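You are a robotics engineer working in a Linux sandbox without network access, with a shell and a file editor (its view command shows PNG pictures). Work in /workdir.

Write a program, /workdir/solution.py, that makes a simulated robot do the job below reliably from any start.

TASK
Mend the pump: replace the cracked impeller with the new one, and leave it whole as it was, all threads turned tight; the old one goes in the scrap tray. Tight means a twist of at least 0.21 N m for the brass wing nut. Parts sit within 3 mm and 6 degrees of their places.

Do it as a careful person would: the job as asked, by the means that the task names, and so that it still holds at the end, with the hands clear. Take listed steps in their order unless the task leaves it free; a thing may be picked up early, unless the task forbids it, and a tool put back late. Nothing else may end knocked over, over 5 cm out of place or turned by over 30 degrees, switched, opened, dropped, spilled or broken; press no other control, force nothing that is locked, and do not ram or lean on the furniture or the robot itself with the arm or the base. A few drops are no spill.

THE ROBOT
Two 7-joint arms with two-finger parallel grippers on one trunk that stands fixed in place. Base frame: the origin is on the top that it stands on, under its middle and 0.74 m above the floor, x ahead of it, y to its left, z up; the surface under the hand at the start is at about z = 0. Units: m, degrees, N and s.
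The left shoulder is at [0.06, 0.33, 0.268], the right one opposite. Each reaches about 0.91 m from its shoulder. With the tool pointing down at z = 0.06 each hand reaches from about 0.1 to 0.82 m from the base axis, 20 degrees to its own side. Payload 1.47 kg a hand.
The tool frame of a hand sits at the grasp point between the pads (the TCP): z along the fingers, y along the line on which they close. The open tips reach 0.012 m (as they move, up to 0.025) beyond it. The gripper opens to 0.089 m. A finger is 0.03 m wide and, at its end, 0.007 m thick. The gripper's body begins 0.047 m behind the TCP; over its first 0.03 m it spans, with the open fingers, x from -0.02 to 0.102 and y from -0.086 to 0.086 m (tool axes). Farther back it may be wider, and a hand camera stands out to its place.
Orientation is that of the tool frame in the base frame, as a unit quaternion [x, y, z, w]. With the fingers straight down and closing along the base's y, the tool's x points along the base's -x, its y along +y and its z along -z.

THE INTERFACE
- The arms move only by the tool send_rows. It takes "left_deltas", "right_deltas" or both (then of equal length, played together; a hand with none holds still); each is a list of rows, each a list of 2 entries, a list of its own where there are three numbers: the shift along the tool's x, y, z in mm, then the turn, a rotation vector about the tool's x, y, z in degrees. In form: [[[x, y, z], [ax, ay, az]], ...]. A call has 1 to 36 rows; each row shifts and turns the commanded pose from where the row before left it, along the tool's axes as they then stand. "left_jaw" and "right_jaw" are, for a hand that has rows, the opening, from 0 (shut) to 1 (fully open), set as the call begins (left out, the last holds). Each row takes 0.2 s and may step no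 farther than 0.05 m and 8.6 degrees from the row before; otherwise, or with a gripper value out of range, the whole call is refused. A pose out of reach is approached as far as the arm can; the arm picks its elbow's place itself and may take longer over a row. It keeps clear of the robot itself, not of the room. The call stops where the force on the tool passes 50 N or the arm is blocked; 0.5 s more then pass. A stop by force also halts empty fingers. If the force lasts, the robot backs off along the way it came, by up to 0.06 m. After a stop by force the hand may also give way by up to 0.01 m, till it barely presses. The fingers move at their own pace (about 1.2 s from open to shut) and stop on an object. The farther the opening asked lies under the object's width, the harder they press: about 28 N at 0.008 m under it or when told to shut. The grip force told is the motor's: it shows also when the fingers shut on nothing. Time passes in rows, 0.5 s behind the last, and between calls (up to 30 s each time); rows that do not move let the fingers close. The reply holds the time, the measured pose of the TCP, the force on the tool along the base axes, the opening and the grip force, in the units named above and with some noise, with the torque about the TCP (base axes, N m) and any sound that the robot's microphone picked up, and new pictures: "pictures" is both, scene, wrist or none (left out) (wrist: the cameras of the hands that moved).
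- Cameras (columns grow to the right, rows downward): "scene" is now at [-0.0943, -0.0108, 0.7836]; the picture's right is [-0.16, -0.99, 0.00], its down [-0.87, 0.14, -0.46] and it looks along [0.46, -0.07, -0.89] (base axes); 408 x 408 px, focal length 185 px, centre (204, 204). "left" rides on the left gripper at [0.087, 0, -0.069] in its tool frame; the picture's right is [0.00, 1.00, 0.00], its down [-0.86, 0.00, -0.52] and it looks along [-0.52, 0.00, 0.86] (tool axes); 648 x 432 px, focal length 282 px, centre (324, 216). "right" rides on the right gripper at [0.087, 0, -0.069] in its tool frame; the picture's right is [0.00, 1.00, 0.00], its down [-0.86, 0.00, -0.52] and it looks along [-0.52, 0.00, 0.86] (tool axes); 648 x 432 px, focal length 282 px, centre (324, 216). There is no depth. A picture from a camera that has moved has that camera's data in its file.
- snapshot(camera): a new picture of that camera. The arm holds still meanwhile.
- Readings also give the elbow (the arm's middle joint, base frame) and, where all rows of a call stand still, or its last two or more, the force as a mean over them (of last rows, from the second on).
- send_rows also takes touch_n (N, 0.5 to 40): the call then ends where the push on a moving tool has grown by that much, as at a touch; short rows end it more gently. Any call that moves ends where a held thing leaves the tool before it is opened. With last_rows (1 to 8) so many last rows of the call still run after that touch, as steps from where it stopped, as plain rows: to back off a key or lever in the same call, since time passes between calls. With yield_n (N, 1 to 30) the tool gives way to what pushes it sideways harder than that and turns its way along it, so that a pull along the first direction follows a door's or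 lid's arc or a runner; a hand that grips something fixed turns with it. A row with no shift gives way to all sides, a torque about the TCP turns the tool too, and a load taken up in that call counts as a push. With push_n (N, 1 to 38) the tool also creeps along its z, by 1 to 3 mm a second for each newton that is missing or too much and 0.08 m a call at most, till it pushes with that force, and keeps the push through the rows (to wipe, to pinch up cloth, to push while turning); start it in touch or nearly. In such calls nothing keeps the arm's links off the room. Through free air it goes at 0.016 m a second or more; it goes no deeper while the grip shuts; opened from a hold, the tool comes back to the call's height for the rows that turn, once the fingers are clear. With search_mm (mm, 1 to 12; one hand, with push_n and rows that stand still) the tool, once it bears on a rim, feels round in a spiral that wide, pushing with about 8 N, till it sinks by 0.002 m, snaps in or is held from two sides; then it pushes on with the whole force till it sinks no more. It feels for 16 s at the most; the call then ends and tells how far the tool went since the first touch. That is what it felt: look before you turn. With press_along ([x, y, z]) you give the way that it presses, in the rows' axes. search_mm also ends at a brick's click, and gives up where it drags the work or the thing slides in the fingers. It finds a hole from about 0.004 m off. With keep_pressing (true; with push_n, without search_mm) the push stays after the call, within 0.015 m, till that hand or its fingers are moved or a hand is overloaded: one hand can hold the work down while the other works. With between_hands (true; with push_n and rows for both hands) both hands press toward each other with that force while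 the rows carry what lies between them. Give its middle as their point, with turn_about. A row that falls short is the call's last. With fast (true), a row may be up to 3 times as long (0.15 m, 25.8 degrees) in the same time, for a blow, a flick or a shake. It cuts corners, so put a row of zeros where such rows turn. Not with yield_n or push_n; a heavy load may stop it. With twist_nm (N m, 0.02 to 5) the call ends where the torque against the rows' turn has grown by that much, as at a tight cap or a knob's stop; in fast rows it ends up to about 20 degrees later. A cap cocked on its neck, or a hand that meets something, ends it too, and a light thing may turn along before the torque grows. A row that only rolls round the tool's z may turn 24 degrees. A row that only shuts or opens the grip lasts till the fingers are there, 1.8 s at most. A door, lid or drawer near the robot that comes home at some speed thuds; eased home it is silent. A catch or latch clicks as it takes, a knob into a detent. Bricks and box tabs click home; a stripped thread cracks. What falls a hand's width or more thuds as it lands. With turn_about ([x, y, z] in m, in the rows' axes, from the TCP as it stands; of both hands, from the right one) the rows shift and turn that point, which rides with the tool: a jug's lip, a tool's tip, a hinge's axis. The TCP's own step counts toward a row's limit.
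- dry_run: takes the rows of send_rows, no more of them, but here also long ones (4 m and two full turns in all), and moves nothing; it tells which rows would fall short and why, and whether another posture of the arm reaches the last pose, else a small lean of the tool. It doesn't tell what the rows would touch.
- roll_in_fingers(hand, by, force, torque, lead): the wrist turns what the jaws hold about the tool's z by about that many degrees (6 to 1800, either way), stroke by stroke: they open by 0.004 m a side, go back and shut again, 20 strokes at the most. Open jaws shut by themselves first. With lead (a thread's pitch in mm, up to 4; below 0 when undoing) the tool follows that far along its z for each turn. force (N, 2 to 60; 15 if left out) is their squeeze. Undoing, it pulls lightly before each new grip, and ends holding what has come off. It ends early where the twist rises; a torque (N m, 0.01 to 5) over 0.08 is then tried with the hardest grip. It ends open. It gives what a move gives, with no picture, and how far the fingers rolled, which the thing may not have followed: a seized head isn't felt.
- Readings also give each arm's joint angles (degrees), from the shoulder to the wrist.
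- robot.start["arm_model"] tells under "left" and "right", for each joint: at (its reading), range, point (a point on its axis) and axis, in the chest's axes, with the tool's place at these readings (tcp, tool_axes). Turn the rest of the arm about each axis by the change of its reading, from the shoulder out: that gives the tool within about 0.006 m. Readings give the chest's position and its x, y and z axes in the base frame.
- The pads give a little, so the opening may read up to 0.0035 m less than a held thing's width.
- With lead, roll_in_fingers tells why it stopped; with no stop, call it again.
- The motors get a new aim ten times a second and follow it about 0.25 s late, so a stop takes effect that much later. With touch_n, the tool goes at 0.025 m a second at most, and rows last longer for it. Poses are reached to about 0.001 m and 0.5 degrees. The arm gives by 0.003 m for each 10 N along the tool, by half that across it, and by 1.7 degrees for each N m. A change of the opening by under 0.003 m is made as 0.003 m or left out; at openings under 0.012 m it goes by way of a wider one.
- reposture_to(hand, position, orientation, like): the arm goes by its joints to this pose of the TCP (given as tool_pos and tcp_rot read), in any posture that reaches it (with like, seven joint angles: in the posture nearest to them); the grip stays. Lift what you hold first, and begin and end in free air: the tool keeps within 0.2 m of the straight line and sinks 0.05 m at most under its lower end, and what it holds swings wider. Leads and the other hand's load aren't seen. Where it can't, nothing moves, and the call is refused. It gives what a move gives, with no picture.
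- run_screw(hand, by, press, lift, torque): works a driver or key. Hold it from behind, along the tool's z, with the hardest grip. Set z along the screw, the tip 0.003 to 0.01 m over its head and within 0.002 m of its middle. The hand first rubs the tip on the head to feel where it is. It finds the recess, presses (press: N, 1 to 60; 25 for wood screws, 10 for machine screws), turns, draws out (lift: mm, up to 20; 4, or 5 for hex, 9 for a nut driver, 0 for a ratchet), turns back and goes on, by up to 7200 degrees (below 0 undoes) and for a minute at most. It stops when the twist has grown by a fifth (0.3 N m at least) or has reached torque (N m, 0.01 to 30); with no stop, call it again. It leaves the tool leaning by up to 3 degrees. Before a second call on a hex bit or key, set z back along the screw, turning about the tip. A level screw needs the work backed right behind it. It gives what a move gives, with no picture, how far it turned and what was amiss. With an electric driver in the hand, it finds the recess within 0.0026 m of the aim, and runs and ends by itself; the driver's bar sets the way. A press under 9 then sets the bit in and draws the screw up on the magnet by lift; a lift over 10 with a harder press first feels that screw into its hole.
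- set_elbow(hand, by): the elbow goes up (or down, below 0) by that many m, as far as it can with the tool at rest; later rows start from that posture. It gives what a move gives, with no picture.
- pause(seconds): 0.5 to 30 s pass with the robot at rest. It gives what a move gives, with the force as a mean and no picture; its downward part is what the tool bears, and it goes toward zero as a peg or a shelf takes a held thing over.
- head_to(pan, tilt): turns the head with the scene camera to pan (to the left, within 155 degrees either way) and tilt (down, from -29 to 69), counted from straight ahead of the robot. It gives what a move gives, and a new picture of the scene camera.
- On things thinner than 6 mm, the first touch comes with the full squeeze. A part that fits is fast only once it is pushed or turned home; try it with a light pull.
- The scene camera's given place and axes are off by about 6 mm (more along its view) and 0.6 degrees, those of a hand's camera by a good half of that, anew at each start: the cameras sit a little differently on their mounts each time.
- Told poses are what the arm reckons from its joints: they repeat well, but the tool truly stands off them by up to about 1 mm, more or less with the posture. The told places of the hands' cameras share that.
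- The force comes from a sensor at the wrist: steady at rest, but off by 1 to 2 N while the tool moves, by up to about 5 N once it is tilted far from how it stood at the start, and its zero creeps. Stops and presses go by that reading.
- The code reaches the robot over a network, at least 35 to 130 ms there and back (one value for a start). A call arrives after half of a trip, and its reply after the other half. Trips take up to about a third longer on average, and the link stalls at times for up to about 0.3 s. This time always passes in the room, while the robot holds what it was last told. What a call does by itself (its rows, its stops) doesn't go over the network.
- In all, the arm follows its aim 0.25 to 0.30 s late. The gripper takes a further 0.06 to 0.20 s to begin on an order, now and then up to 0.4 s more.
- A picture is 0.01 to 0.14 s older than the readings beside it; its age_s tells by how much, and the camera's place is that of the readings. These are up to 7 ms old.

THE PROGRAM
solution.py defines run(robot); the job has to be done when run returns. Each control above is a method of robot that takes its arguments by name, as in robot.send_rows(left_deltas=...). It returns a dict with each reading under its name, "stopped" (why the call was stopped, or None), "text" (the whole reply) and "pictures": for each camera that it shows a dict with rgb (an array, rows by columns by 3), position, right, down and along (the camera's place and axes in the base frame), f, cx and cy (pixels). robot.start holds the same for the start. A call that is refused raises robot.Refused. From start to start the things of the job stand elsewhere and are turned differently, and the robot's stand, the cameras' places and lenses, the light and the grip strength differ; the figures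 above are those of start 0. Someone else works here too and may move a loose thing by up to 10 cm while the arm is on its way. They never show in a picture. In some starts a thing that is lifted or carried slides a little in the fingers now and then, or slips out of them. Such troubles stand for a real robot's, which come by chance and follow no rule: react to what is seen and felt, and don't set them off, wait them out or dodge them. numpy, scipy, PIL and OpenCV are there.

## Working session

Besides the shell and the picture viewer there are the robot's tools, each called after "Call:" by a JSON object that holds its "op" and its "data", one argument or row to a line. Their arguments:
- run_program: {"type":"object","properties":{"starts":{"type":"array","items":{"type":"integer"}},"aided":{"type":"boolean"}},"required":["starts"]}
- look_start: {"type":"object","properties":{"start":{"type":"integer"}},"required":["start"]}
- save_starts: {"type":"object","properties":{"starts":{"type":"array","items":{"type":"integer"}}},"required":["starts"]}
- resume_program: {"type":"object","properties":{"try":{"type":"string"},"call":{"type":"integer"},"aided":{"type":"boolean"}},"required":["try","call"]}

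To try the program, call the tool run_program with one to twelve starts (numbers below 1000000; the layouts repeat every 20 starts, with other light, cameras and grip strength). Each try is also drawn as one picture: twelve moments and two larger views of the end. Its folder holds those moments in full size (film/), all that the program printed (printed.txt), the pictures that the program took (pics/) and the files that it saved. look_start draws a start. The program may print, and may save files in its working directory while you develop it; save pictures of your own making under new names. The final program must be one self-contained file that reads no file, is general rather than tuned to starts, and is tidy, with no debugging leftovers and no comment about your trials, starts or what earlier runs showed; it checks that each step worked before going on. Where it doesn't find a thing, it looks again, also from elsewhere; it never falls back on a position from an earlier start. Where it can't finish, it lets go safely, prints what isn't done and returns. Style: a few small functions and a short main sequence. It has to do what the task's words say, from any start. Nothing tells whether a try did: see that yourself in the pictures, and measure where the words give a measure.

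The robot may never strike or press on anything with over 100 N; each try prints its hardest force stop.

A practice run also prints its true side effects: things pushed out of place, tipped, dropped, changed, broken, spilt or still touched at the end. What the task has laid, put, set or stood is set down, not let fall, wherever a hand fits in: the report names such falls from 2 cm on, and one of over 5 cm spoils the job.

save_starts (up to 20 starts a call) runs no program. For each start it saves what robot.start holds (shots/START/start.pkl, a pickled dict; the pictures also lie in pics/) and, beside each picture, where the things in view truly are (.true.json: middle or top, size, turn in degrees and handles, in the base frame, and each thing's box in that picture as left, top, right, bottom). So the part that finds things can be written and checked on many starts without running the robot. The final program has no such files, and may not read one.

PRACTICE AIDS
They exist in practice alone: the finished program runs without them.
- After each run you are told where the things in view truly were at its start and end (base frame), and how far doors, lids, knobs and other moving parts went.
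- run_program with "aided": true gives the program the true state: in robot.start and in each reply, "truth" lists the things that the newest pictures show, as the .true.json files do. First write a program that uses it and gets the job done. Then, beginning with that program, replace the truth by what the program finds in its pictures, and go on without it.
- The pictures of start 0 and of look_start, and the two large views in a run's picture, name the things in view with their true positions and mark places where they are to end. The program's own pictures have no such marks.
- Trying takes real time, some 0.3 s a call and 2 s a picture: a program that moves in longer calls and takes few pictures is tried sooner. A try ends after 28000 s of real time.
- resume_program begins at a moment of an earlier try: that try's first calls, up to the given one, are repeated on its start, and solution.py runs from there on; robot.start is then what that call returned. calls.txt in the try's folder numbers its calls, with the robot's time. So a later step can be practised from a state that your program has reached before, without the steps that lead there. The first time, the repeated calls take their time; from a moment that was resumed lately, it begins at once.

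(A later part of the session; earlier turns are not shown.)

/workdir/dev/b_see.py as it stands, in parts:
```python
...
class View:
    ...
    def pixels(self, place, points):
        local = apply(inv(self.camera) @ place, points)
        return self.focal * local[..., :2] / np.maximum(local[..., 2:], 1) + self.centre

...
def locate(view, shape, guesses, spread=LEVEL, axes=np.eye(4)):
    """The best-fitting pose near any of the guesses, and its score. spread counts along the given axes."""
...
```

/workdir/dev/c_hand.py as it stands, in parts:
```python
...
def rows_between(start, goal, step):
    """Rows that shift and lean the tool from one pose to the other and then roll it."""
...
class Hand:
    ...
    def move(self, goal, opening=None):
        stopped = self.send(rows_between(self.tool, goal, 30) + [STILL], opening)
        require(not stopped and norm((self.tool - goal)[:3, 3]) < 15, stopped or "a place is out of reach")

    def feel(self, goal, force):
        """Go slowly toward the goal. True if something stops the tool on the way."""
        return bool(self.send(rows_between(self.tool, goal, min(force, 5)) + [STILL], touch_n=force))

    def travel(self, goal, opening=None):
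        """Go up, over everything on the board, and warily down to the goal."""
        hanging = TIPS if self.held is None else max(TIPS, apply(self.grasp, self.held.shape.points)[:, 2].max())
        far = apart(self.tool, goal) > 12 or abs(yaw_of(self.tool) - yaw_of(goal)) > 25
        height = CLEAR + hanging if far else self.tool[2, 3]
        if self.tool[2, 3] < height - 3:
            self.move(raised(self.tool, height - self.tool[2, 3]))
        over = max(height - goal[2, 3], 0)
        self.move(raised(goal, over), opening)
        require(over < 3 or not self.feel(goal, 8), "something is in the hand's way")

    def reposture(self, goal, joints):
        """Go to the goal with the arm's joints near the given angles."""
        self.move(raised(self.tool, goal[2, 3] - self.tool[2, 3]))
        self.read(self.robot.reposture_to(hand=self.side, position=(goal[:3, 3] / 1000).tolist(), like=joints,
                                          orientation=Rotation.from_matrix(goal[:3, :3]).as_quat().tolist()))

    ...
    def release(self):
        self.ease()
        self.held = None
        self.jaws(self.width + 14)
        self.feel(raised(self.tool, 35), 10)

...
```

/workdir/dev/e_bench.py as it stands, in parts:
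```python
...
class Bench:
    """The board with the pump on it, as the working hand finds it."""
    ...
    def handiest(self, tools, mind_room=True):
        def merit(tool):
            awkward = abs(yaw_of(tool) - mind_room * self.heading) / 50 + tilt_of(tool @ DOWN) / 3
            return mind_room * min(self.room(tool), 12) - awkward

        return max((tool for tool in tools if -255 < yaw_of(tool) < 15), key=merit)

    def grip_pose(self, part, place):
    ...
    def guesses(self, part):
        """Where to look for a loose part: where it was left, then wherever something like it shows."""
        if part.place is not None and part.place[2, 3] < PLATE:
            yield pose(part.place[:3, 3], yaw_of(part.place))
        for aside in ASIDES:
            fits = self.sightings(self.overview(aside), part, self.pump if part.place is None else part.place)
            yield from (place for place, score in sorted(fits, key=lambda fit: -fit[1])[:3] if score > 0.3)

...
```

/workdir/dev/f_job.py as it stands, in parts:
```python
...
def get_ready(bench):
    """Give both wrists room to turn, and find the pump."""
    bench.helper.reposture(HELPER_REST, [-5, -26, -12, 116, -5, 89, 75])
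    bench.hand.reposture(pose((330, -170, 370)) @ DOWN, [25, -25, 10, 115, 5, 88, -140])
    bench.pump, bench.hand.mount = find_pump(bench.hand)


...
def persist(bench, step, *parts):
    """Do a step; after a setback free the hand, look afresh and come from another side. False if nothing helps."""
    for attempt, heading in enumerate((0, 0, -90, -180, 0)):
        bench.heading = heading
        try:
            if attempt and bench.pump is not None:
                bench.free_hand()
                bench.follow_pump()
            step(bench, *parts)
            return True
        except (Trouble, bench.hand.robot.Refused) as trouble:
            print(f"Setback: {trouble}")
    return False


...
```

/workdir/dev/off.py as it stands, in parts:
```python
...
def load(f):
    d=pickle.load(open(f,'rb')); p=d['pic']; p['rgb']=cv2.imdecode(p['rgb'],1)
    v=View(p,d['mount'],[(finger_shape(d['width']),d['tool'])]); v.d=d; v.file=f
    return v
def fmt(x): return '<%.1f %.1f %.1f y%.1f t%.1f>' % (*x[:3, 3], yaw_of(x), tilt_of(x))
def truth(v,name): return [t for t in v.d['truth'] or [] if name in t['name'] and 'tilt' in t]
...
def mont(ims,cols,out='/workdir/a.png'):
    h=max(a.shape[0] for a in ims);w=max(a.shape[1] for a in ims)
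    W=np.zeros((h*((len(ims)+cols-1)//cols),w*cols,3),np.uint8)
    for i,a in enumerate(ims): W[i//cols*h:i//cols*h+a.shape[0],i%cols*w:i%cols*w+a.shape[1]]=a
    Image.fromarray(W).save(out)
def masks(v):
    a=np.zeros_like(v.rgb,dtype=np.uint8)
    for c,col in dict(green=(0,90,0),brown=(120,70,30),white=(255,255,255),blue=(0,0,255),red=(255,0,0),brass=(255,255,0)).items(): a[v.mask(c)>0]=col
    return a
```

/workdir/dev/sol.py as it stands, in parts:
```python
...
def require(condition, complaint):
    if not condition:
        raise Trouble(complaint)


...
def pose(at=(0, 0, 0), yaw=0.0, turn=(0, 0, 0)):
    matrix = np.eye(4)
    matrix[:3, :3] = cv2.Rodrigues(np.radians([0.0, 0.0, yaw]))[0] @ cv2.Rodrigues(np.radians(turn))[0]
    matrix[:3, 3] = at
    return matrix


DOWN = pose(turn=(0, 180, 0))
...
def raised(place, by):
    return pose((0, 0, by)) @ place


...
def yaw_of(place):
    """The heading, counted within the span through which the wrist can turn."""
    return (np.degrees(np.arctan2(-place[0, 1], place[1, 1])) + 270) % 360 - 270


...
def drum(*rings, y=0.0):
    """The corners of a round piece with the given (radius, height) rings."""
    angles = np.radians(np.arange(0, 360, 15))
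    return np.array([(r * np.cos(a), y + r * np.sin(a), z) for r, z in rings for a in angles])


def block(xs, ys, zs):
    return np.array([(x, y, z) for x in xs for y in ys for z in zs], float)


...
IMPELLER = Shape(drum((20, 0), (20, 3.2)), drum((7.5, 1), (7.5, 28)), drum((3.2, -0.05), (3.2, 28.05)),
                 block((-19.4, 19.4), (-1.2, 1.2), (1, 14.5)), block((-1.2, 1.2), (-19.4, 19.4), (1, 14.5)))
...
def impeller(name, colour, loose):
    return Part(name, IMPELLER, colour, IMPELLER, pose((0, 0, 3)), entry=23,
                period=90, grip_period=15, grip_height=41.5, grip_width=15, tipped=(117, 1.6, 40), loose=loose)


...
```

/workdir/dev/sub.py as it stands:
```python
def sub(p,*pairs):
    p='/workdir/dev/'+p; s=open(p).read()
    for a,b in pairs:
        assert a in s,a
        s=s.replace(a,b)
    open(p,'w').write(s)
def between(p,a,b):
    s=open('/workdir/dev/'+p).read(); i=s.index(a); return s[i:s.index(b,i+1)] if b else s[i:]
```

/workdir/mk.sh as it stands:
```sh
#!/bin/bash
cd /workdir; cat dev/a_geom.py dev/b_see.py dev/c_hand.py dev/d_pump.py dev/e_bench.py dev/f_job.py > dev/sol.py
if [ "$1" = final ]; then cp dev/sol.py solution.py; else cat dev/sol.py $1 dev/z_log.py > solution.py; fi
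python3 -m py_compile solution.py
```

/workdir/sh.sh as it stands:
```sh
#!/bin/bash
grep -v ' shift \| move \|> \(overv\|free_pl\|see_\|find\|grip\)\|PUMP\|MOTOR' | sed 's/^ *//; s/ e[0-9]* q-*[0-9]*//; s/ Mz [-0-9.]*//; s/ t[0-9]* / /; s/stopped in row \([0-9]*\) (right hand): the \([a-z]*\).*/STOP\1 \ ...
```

```bash
cd /workdir && awk '/> pick_up.*wing/{c++} c' runs/021_start32/log.txt | ./sh.sh | head -75 | cut -c1-120
```

```text
> pick_up #226 . wing nut
#228 feel <260.1 -19.8 72.9 y-14.9 t0.3> F 0.2 0.6 0.6 w60.1 g0
['NUT'] 12 (<259.9 -20.6 9.0 y-104.9 t0.0>, 0.00)
['NUT'] 12 (<166.1 -86.5 9.0 y44.8 t0.0>, 0.38)
#236 feel <165.9 -87.3 72.4 y-135.2 t0.3> F 0.5 0.9 0.5 w60.1 g0
['NUT'] 12 (<165.3 -85.6 9.0 y-41.4 t0.0>, 0.30)
['NUT'] 12 (<170.7 -99.0 9.0 y-267.7 t0.0>, 0.41)
['NUT'] 252 (<160.8 -95.9 8.5 y-239.9 t90.0>, 0.40)
!! find Trouble('the wing nut is not to be seen')
!! pick_up Trouble('the wing nut is not to be seen')
> free_hand #240 .
#241 jaws <287.2 -89.8 274.8 y-0.1 t0.2> F 0.3 0.3 0.6 w88.9 g0
#242 feel <287.0 -90.1 310.1 y-0.1 t0.2> F 0.2 0.5 0.4 w88.9 g0
> follow_pump #242 .
= see_pump True
> pick_up #244 . wing nut
#246 feel <260.2 -21.1 72.1 y-14.9 t0.3> F 0.3 0.4 0.4 w60.1 g0
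['NUT'] 12 (<259.4 -20.2 9.0 y0.9 t0.0>, 0.00)
!! find Trouble('the wing nut is not to be seen')
!! pick_up Trouble('the wing nut is not to be seen')
> free_hand #254 .
#255 jaws <287.1 -89.2 275.4 y-0.1 t0.1> F 0.1 0.9 0.8 w88.9 g0
#256 feel <286.8 -89.7 310.1 y-0.1 t0.1> F 0.3 0.8 0.0 w88.9 g0
> follow_pump #256 .
= see_pump True
> pick_up #258 . wing nut
#260 feel <259.4 -19.8 72.1 y-14.9 t0.3> F 0.3 0.5 0.3 w60.1 g0
['NUT'] 12 (<259.9 -20.5 9.0 y-90.0 t0.0>, 0.00)
['NUT'] 12 (<164.8 -93.5 9.0 y-16.1 t0.0>, 0.51)
#266 feel <165.3 -93.9 73.4 y-16.0 t0.1> F 0.1 0.7 0.6 w60.1 g0
['NUT'] 12 (<165.1 -93.4 9.0 y-4.2 t0.0>, 0.21)
['NUT'] 12 (<167.6 -87.6 9.0 y-68.8 t0.0>, 0.34)
#272 feel <167.3 -87.5 73.6 y-69.0 t0.6> F 0.4 0.7 0.7 w60.1 g0
['NUT'] 12 (<167.3 -86.3 9.0 y-138.3 t0.0>, 0.34)
['NUT'] 12 (<160.0 -95.0 9.0 y-106.9 t0.0>, 0.38)
['NUT'] 252 (<169.9 -96.6 8.5 y-148.6 t90.0>, 0.47)
> stand_up #273 . wing nut
= free_places (<438.2 -2.6 9.0 y-0.6 t0.0>)
#278 feel <153.1 -106.0 134.0 y-148.8 t33.5> F 0.0 0.0 0.5 w45.1 g0 right hand out of reach, approached as far as the ar
!! grip Refused('row 1 steps farther than a row can; nothing moved')
!! stand_up Refused('row 1 steps farther than a row can; nothing moved')
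!! pick_up Refused('row 1 steps farther than a row can; nothing moved')
> free_hand #278 .
#279 jaws <153.6 -105.9 134.0 y-148.8 t33.5> F 0.1 0.4 0.5 w59.2 g0
#280 feel <153.4 -105.7 169.7 y-148.8 t33.5> F -0.2 0.1 0.4 w59.2 g0
> follow_pump #280 .
= see_pump True
> pick_up #283 . wing nut
#285 feel <170.6 -96.6 71.1 y-148.2 t0.1> F 0.1 0.5 0.7 w60.1 g0
['NUT'] 12 (<168.9 -97.8 8.5 y-188.6 t0.0>, 0.48)
['NUT'] 12 (<169.0 -97.7 9.0 y-188.4 t0.0>, 0.48)
['NUT'] 252 (<170.6 -99.9 8.5 y-148.7 t90.0>, 0.71)
> stand_up #286 . wing nut
= free_places (<436.9 -2.4 9.0 y-0.6 t0.0>)
#291 feel <154.5 -107.7 136.5 y-148.9 t33.6> F -0.1 0.3 0.8 w45.1 g0 right hand out of reach, approached as far as the a
!! grip Refused('row 1 steps farther than a row can; nothing moved')
!! stand_up Refused('row 1 steps farther than a row can; nothing moved')
!! pick_up Refused('row 1 steps farther than a row can; nothing moved')
> free_hand #291 .
#292 jaws <154.5 -107.8 136.5 y-148.9 t33.6> F 0.3 0.2 0.7 w59.2 g0
#293 feel <154.8 -107.6 172.5 y-148.9 t33.6> F 0.2 0.4 0.5 w59.2 g0
> follow_pump #293 .
= see_pump True
> pick_up #296 . wing nut
#298 feel <171.0 -100.0 71.9 y-148.8 t0.2> F 0.1 0.3 0.5 w60.1 g0
['NUT'] 12 (<169.5 -99.8 8.5 y-198.6 t0.0>, 0.45)
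['NUT'] 12 (<169.4 -98.1 9.0 y-190.6 t0.0>, 0.42)
['NUT'] 252 (<170.6 -99.8 8.5 y-148.2 t90.0>, 0.69)
> stand_up #299 . wing nut
= free_places (<437.0 -2.2 9.0 y-0.5 t0.0>)
#304 feel <153.7 -108.2 140.3 y-148.3 t33.8> F 0.3 0.3 0.5 w45.1 g0 right hand out of reach, approached as far as the ar
!! grip Refused('row 1 steps farther than a row can; nothing moved')
!! stand_up Refused('row 1 steps farther than a row can; nothing moved')
!! pick_up Refused('row 1 steps farther than a row can; nothing moved')
```

```bash
cd /workdir && grep -h dry runs/019_start40/log.txt | cut -c1-220 | sed -n '1p;27p' && python3 - <<'E'
import sys; sys.path.insert(0,'dev')
from sub import *
sub('c_hand.py',("""        require(over < 3 or not self.feel(goal, 8), "something is in the hand's way")
""","""        require(over < 3 or not self.feel(goal, 8), "something is in the hand's way")
        require(norm((self.tool - goal)[:3, 3]) < 15, "a place is out of reach")

    def reaches(self, goal):
        reply = self.robot.dry_run(**{f"{self.side}_deltas": rows_between(self.tool, goal, 48)})
        return "every row is in reach" in reply["text"]
"""))
sub('e_bench.py',("""        return max((tool for tool in tools if -255 < yaw_of(tool) < 15), key=merit)
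""","""        tools = sorted((tool for tool in tools if -255 < yaw_of(tool) < 15), key=merit, reverse=True)
        return next(filter(self.hand.reaches, tools[:8]), tools[0])
"""),("if score > 0.3)","if score > 0.25)"))
sub('f_job.py',("(0, 0, -90, -180, 0)","(0, 0, -90, -180, 0, -135, -45)"))
E
cat > dev/x6.py <<'E'

def run(robot):
    bench = Bench(robot); get_ready(bench)
    hand = bench.hand
    part = impeller("new impeller", "white", True)
    rng = np.random.default_rng(int(bench.pump[0, 3] * 1000))
    for k in range(4):
        print(persist(bench, Bench.pick_up, part), end=' ')
        if hand.held and k < 3:
            try:
                hand.travel(bench.pump @ pose((-20, -170, -35), rng.uniform(-110, -70), (0, 68, 0)) @ DOWN @ pose((0, 0, -25)))
                hand.move(raised(hand.tool, 40) @ pose(turn=(0, 30, 0)))
                hand.release(); part.place = None
                hand.move(raised(hand.tool, 60) @ pose(turn=(0, -60, 0)))
            except Trouble as e: print(e)
        else: break
E
./mk.sh dev/x6.py
```

```text
      dry right hand would fall short: row 20, 21, 22, 23, 24 (row 20: the arm would meet the robot's body; short by 0.007 m and 0.0 degrees; no clear posture reaches the last pose from here; it does with the t
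      dry every row is in reach
```

Call:
{"op": "run_program", "data": {
  "starts": [50,51,55],
  "aided": true
}}

```text
start 50: the program ran to its end; ended at 344 s after 167 calls; force stops 0; side effects: none; picture: runs/022_start50/film.png
truly, at the start (base frame, m): new impeller middle [0.281, -0.054, 0.023], turned -61.0 degrees; pump housing middle [0.345, 0.13, 0.106], turned -90.0 degrees; brass wing nut middle [0.345, 0.177, 0.129], turned -90.0 degrees; brass wing nut middle [0.345, 0.083, 0.129], turned -90.0 degrees; scrap tray top [0.42, -0.095, 0.013], turned -90.0 degrees; scrap tray middle [0.42, -0.095, 0.02], turned -90.0 degrees; pump motor middle [0.345, 0.13, 0.071], turned -90.0 degrees; green work board middle [0.365, 0.13, 0.005], turned -90.0 degrees; drain pump leaflet middle [0.615, 0.13, 0.133], turned -90.0 degrees
truly, at the end (base frame, m): new impeller middle [0.339, 0.037, 0.022], turned 151.0 degrees; pump housing middle [0.345, 0.13, 0.106], turned -90.0 degrees; brass wing nut middle [0.345, 0.177, 0.129], turned -90.0 degrees; brass wing nut middle [0.345, 0.083, 0.129], turned -90.0 degrees; scrap tray top [0.421, -0.095, 0.013], turned -90.0 degrees; pump motor middle [0.345, 0.13, 0.071], turned -90.0 degrees; green work board middle [0.365, 0.13, 0.005], turned -90.0 degrees; scrap tray middle [0.421, -0.095, 0.02], turned -90.0 degrees; drain pump leaflet middle [0.615, 0.13, 0.133], turned -90.0 degrees; yellow t-shirt middle [0.324, 0.664, 0.032], its own corners (two of the hem, then the upper outer ends) [[0.235, 0.656, 0.002], [0.309, 0.669, 0.001], [0.368, 0.566, 0.001], [0.265, 0.74, 0.001]], the middle of its top edge [0.411, 0.641, 0.002], 22% lying open
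True True True stopped in row 3 (right hand): the arm was blocked (forearm on something outside); the commanded pose is now the measured one
Setback: something is in the hand's way
Setback: nothing bears the new impeller
Setback: nothing bears the new impeller
Setback: nothing bears the new impeller
Setback: nothing bears the new impeller
Setback: nothing bears the new impeller
Setback: nothing bears the new impeller
False

start 51: the program ran to its end; ended at 724 s after 354 calls; force stops 0; side effects: none; picture: runs/022_start51/film.png
truly, at the start (base frame, m): new impeller middle [0.253, -0.155, 0.023], turned -1.0 degrees; pump housing middle [0.345, 0.13, 0.106], turned -90.0 degrees; brass wing nut middle [0.345, 0.177, 0.129], turned -90.0 degrees; brass wing nut middle [0.345, 0.083, 0.129], turned -90.0 degrees; scrap tray top [0.42, -0.095, 0.013], turned -90.0 degrees; pump motor middle [0.345, 0.13, 0.071], turned -90.0 degrees; scrap tray middle [0.42, -0.095, 0.02], turned -90.0 degrees; drain pump leaflet middle [0.621, 0.125, 0.133], turned -88.0 degrees; green work board middle [0.365, 0.13, 0.005], turned -90.0 degrees
truly, at the end (base frame, m): new impeller middle [0.339, -0.043, 0.022], turned 134.0 degrees; pump housing middle [0.345, 0.13, 0.106], turned -90.0 degrees; brass wing nut middle [0.345, 0.177, 0.129], turned -90.0 degrees; brass wing nut middle [0.345, 0.083, 0.129], turned -90.0 degrees; scrap tray top [0.42, -0.095, 0.013], turned -90.0 degrees; scrap tray middle [0.42, -0.095, 0.02], turned -90.0 degrees; pump motor middle [0.345, 0.13, 0.071], turned -90.0 degrees; green work board middle [0.365, 0.13, 0.005], turned -90.0 degrees; drain pump leaflet middle [0.621, 0.125, 0.133], turned -88.0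 degrees; yellow t-shirt middle [0.324, 0.664, 0.032], its own corners (two of the hem, then the upper outer ends) [[0.235, 0.656, 0.002], [0.309, 0.669, 0.001], [0.368, 0.566, 0.001], [0.265, 0.74, 0.001]], the middle of its top edge [0.411, 0.641, 0.002], 22% lying open
Setback: the new impeller is not to be seen
Setback: the new impeller is not to be seen
Setback: the new impeller is not to be seen
True a place is out of reach
True stopped in row 5 (right hand): the arm was blocked (forearm on something outside); the commanded pose is now the measured one
Setback: the new impeller is not to be seen
Setback: nothing bears the new impeller
Setback: nothing bears the new impeller
Setback: nothing bears the new impeller
Setback: nothing bears the new impeller
Setback: nothing bears the new impeller
Setback: nothing bears the new impeller
False Setback: the new impeller is not to be seen
Setback: the new impeller is not to be seen
Setback: the new impeller is not to be seen
Setback: the new impeller is not to be seen
Setback: a place is out of reach
Setback: the new impeller is not to be seen
Setback: the new impeller is not to be seen
False

start 55: the program ran to its end; ended at 235 s after 121 calls; force stops 0; side effects: pump impeller is still touched; picture: runs/022_start55/film.png
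truly, at the start (base frame, m): new impeller middle [0.308, -0.037, 0.023], turned -29.0 degrees; pump housing middle [0.345, 0.13, 0.106], turned -90.0 degrees; brass wing nut middle [0.345, 0.177, 0.129], turned -90.0 degrees; brass wing nut middle [0.345, 0.083, 0.129], turned -90.0 degrees; scrap tray top [0.42, -0.095, 0.013], turned -90.0 degrees; scrap tray middle [0.42, -0.095, 0.02], turned -90.0 degrees; pump motor middle [0.345, 0.13, 0.071], turned -90.0 degrees; green work board middle [0.365, 0.13, 0.005], turned -90.0 degrees; drain pump leaflet middle [0.628, 0.104, 0.133], turned -90.0 degrees
truly, at the end (base frame, m): new impeller middle [0.456, 0.001, 0.023], turned 136.0 degrees; pump housing middle [0.345, 0.13, 0.106], turned -90.0 degrees; brass wing nut middle [0.345, 0.177, 0.129], turned -90.0 degrees; brass wing nut middle [0.345, 0.083, 0.129], turned -90.0 degrees; scrap tray top [0.42, -0.095, 0.013], turned -90.0 degrees; scrap tray middle [0.42, -0.095, 0.02], turned -90.0 degrees; green work board middle [0.365, 0.13, 0.005], turned -90.0 degrees; pump motor middle [0.345, 0.13, 0.071], turned -90.0 degrees; drain pump leaflet middle [0.628, 0.104, 0.133], turned -90.0 degrees; yellow t-shirt middle [0.324, 0.664, 0.032], its own corners (two of the hem, then the upper outer ends) [[0.235, 0.656, 0.002], [0.309, 0.669, 0.001], [0.368, 0.566, 0.001], [0.265, 0.74, 0.001]], the middle of its top edge [0.411, 0.641, 0.002], 22% lying open
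True True True True
```

```bash
cd /workdir && grep -c '> stand_up' runs/022*/log.txt; for s in 50 51; do n=$(grep -n -m1 'nothing bears' runs/022_start$s/log.txt | cut -d: -f1); sed -n "$((n-26)),$((n+8))p" runs/022_start$s/log.txt | grep -v '!! pick' | ./sh.sh | cut -c1-210; echo; done; head -120 runs/022_start51/log.txt | awk '/> pick_up/{c++} c==1' | ./sh.sh | head -20
```

```text
runs/022_start50/log.txt:2
runs/022_start51/log.txt:1
runs/022_start55/log.txt:2
['IMPELLER'] 6 (<341.3 33.9 9.0 y-66.2 t0.0>, 0.37)
dry every row is in reach
#120 feel <341.5 34.7 159.3 y-6.0 t0.5> F -0.6 -0.8 2.1 w60.5 g0 hardest press of base, trunk or arm so far: 50 N stops so far: 1 STOP10 for
!! find Trouble("something is in the hand's way")
> free_hand #120 .
#121 feel <341.5 33.6 192.5 y-6.0 t0.1> F 0.1 0.2 0.1 w60.5 g0 hardest press of base, trunk or arm so far: 50 N stops so far: 1
= free_places (<261.0 21.7 9.0 y-0.1 t0.0>)
> set_down #123 . <261.0 21.7 9.0 y-0.1 t0.0>
#125 feel <262.4 22.3 86.3 y-45.0 t0.4> F 0.0 0.2 0.3 w60.5 g0 hardest press of base, trunk or arm so far: 50 N stops so far: 1
['IMPELLER'] 12 (<262.4 22.3 44.9 y-89.4 t0.2>, 0.00)
['IMPELLER'] 3 (<262.5 22.1 44.5 y-75.4 t0.2>, 0.00)
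= see_grasp False
#127 feel <261.3 21.0 37.2 y-59.3 t0.4> F 0.0 0.1 0.2 w60.5 g0 hardest press of base, trunk or arm so far: 50 N stops so far: 1
!! set_down Trouble('nothing bears the new impeller')
!! free_hand Trouble('nothing bears the new impeller')
> free_hand #127 .
#128 feel <261.0 21.1 70.1 y-59.3 t0.4> F 0.2 -0.1 0.2 w60.5 g0 hardest press of base, trunk or arm so far: 50 N stops so far: 1

['IMPELLER'] 6 (<352.4 -44.9 9.0 y-44.5 t0.0>, 0.37)
dry every row is in reach
#131 feel <352.2 -44.7 86.2 y0.5 t0.3> F -0.1 0.5 0.0 w60.4 g0 stops so far: 1
['IMPELLER'] 6 (<353.3 -44.9 9.0 y-75.3 t0.0>, 0.19)
['IMPELLER'] 6 (<353.3 -45.0 9.0 y-84.8 t0.0>, 0.20)
['IMPELLER'] 234 (<335.3 -36.2 51.9 y-118.7 t117.0>, 0.29)
!! find Trouble('the new impeller is not to be seen')
> free_hand #132 .
#133 feel <352.2 -45.2 119.7 y0.5 t0.3> F 0.0 0.4 -0.2 w60.4 g0 stops so far: 1
= free_places (<328.7 269.3 9.0 y0.1 t0.0>)
> set_down #136 . <328.7 269.3 9.0 y0.1 t0.0>
#138 feel <330.0 269.9 85.6 y-0.1 t0.5> F 0.0 0.4 0.2 w60.4 g0 stops so far: 1
['IMPELLER'] 12 (<329.7 269.7 37.9 y14.8 t0.1>, 0.00)
= see_grasp False
#140 feel <328.6 268.6 41.7 y-14.8 t0.7> F 0.3 0.3 0.1 w60.0 g0 stops so far: 1
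!! set_down Trouble('nothing bears the new impeller')
!! free_hand Trouble('nothing bears the new impeller')
> free_hand #140 .
#141 feel <328.7 268.1 75.4 y-14.7 t0.6> F 0.0 0.3 0.0 w60.4 g0 stops so far: 1

> pick_up #17 . new impeller
['IMPELLER'] 6 (<255.2 -165.7 9.0 y5.6 t0.0>, 0.28)
dry every row is in reach
#22 feel <255.1 -165.9 84.8 y5.5 t0.2> F -0.3 0.2 0.1 w60.0 g0
['IMPELLER'] 6 (<254.7 -165.7 9.0 y-42.4 t0.0>, 0.20)
['IMPELLER'] 6 (<267.6 -160.5 9.0 y-42.8 t0.0>, 0.21)
['IMPELLER'] 6 (<245.2 -163.9 9.0 y-31.5 t0.0>, 0.17)
['IMPELLER'] 234 (<265.9 -163.0 22.9 y-226.5 t117.0>, 0.28)
['IMPELLER'] 234 (<253.8 -159.7 22.9 y-181.0 t117.0>, 0.22)
['IMPELLER'] 6 (<252.5 -161.6 9.0 y-2.8 t0.0>, 0.30)
dry every row is in reach
#31 feel <252.0 -162.0 86.4 y-2.8 t0.3> F 0.2 0.2 0.4 w60.0 g0
['IMPELLER'] 6 (<253.8 -160.2 9.0 y-18.1 t0.0>, 0.23)
['IMPELLER'] 6 (<265.7 -160.0 9.0 y-42.7 t0.0>, 0.20)
['IMPELLER'] 234 (<265.1 -164.5 22.9 y-236.7 t117.0>, 0.30)
!! find Trouble('the new impeller is not to be seen')
!! pick_up Trouble('the new impeller is not to be seen')
> free_hand #32 .
#33 jaws <252.0 -162.0 86.3 y-2.7 t0.5> F 0.1 0.0 0.2 w74.0 g0
#34 feel <252.6 -161.7 121.1 y-2.7 t0.3> F -0.2 0.2 0.0 w74.0 g0
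```

```bash
cd /workdir && ls runs/022_start51/v00[1-3]*; python3 - <<'E'
import sys; sys.path.insert(0,'dev')
from off import *
ims=[]
for f in ('v0019','v0023','v0029'):
    v=load('runs/022_start51/%s.pkl'%f); ims+=[v.rgb.astype(np.uint8)]
for f in ('v0019','v0023','v0029'):
    v=load('runs/022_start51/%s.pkl'%f); ims+=[masks(v)]
    r=locate(v,IMPELLER,[pose((253,-155,9),-1)]); print(fmt(r[0]),r[1])
mont([cv2.resize(a,None,fx=.66,fy=.66,interpolation=cv2.INTER_AREA) for a in ims],3)
E
```

```text
runs/022_start51/v0011.pkl
runs/022_start51/v0013.pkl
runs/022_start51/v0015.pkl
runs/022_start51/v0017.pkl
runs/022_start51/v0019.pkl
runs/022_start51/v0023.pkl
runs/022_start51/v0026.pkl
runs/022_start51/v0028.pkl
runs/022_start51/v0032.pkl
runs/022_start51/v0037.pkl
runs/022_start51/v0039.pklTraceback (most recent call last):
  File "<stdin>", line 5, in <module>
  File "/workdir/dev/off.py", line 6, in load
    d=pickle.load(open(f,'rb')); p=d['pic']; p['rgb']=cv2.imdecode(p['rgb'],1)
                  ~~~~^^^^^^^^
FileNotFoundError: [Errno 2] No such file or directory: 'runs/022_start51/v0029.pkl'
```

View /workdir/a.png

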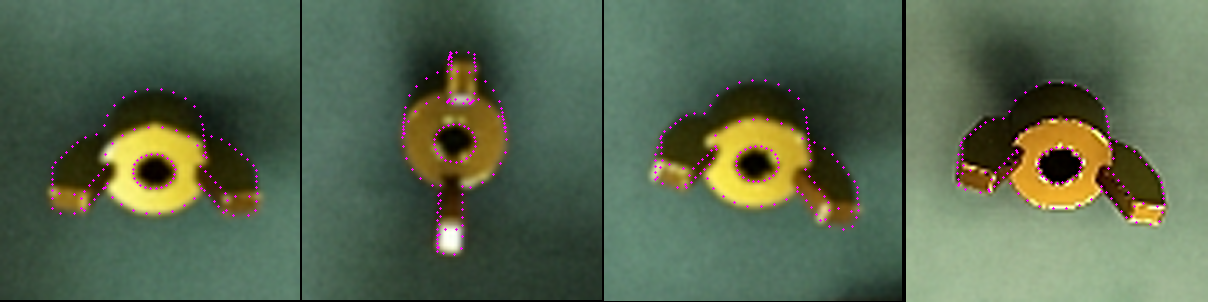

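```bash
cd /workdir && python3 - <<'E'
import sys; sys.path.insert(0,'dev')
from off import *
ims=[]
for f in ('v0019','v0023','v0028'):
    v=load('runs/022_start51/%s.pkl'%f); ims+=[v.rgb.astype(np.uint8)]
for f in ('v0019','v0023','v0028'):
    v=load('runs/022_start51/%s.pkl'%f); ims+=[masks(v)]
    r=locate(v,IMPELLER,[pose((253,-155,9),-1)]); print(fmt(r[0]),r[1])
mont([cv2.resize(a,None,fx=.6,fy=.6,interpolation=cv2.INTER_AREA) for a in ims],3)
E
```

```text
<252.8 -155.6 9.0 y-1.2 t0.0> 0.5960122192595063
<253.7 -155.0 9.0 y-1.5 t0.0> 0.5591810741126206
<252.9 -155.1 9.0 y-1.7 t0.0> 0.6149446099161954
```

View /workdir/a.png

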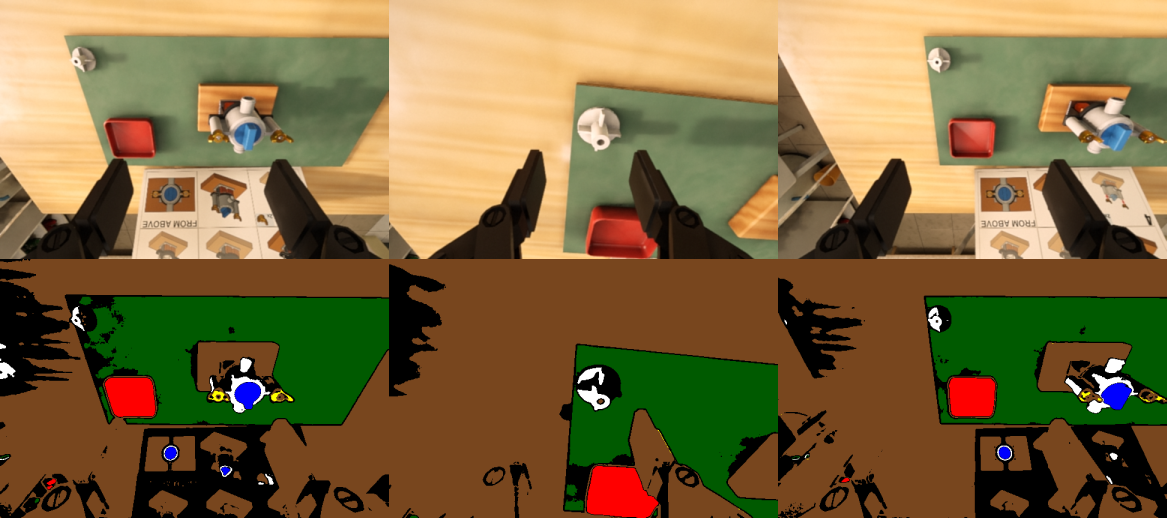

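```bash
cd /workdir && ls shots | wc -l; cat > t3.py <<'E'
import sys; sys.path.insert(0,'dev')
from off import *
def hsv(c): return cv2.cvtColor(np.float32([[c]])/255,cv2.COLOR_RGB2HSV)[0,0]
def f(c): h=hsv(c); return '%3.0f/%2.0f'%(h[0],h[1]*100)
def samp(v,T,pts): 
    u=v.pixels(T,pts).round().astype(int); return np.median(v.rgb[u[:,1].clip(0,431),u[:,0].clip(0,647)],axis=0)
for r in sorted(glob.glob('runs/01[78]_start*')+glob.glob('runs/022*')):
    fs=sorted(glob.glob(r+'/v*.pkl'))
    v=load(next(x for x in fs if pickle.load(open(x,'rb'))['by']=='overview')); P=v.d['pump']
    V=[load(x) for x in fs[:6]]
    for w in V: w.camera=w.camera@v.d['mount']
    grey=np.median([samp(w,P,drum((24.5,44)))/samp(w,P,drum((24.5,44))).mean() for w in V],axis=0)
    c=lambda n: pose(np.array(truth(v,n)[0]['centre'])*1000)
    S=[samp(v,P,block(range(-120,100,20),range(-290,-100,20),(-66,))),samp(v,c('new imp'),drum((15,-11),(9,-11))),samp(v,P,drum((15,45))),samp(v,c('tray'),drum((25,-7))),samp(v,P,block((-45,-40),range(-70,70,10),(-46,)))]
    print(r[-2:],grey.round(2),*map(f,S),' | ',*[f(s/grey) for s in S])
E
python3 t3.py
```

```text
20
28 [0.98 1.01 1.  ] 118/20  63/ 7 213/67   7/66  34/59  |  113/19  42/ 8 214/66   7/66  33/59
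29 [0.98 1.01 1.  ]  88/23  52/14 211/70   7/67  34/61  |   82/22  44/16 211/70   6/68  32/62
30 [1.   0.97 1.04]  93/22  33/20 213/71   6/76  31/63  |   92/28  44/23 210/69   7/77  34/64
31 [0.99 0.99 1.02]  92/23  42/17 212/72   7/75  32/64  |   89/25  43/20 211/71   7/76  32/65
32 [0.91 0.99 1.09] 143/24  83/ 6 213/77   5/68  35/55  |  107/23  43/19 210/73   6/73  32/62
33 [0.93 1.   1.07] 135/20 113/ 6 212/75   5/62  34/56  |  101/21  53/14 210/71   7/67  32/62
34 [1.02 1.   0.97]  84/23  39/ 8 212/72   6/71  30/67  |   93/21  50/ 4 213/73   6/69  31/66
35 [0.98 0.98 1.04] 100/16  33/ 6 214/70   6/64  33/57  |   89/20  44/12 211/68   8/66  34/60
36 [1.01 0.98 1.02] 106/19  32/15 216/72   5/72  28/62  |  106/22  46/16 214/72   7/73  31/62
37 [0.96 1.01 1.03] 127/18  70/ 9 211/75   6/68  34/56  |  106/18  44/14 211/73   6/70  32/60
38 [0.98 0.99 1.03] 131/20  48/ 5 215/68   2/38  30/61  |  117/19  43/10 214/66   5/41  30/63
40 [1.03 1.   0.96]  94/24  38/14 211/63   8/65  30/64  |  107/21  42/ 7 213/65   7/63  31/62
41 [0.96 1.01 1.04] 134/22 100/ 4 213/72   4/38  30/63  |  115/19  45/ 9 213/69   6/43  28/66
42 [1.   1.   1.01] 101/21  35/13 213/66   7/70  31/64  |  100/22  37/14 213/66   7/70  31/64
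43 [1. 1. 1.] 103/20  45/10 212/69   7/61  31/62  |  104/20  47/10 212/69   7/61  32/62
44 [1. 1. 1.] 113/20  45/14 211/68  10/53  33/61  |  113/20  44/14 211/68  10/53  33/61
45 [1.02 1.   0.98]  90/21  39/12 212/67   7/70  32/62  |   98/19  43/ 9 212/68   6/68  32/61
59 [1.   0.98 1.03]  73/22  40/21 211/70   8/68  35/60  |   75/26  47/23 209/69   9/69  37/61
50 [0.98 0.99 1.02] 121/18  55/ 4 214/68   5/61  31/60  |  111/20  49/ 8 213/66   6/63  31/61
51 [1.07 0.99 0.94]  76/29  33/27 210/65   7/75  31/67  |   96/25  43/16 211/70   7/71  34/63
55 [1.01 0.99 0.99]  83/23  37/14 211/62   9/62  35/61  |   89/23  44/12 211/63   9/61  36/60
```

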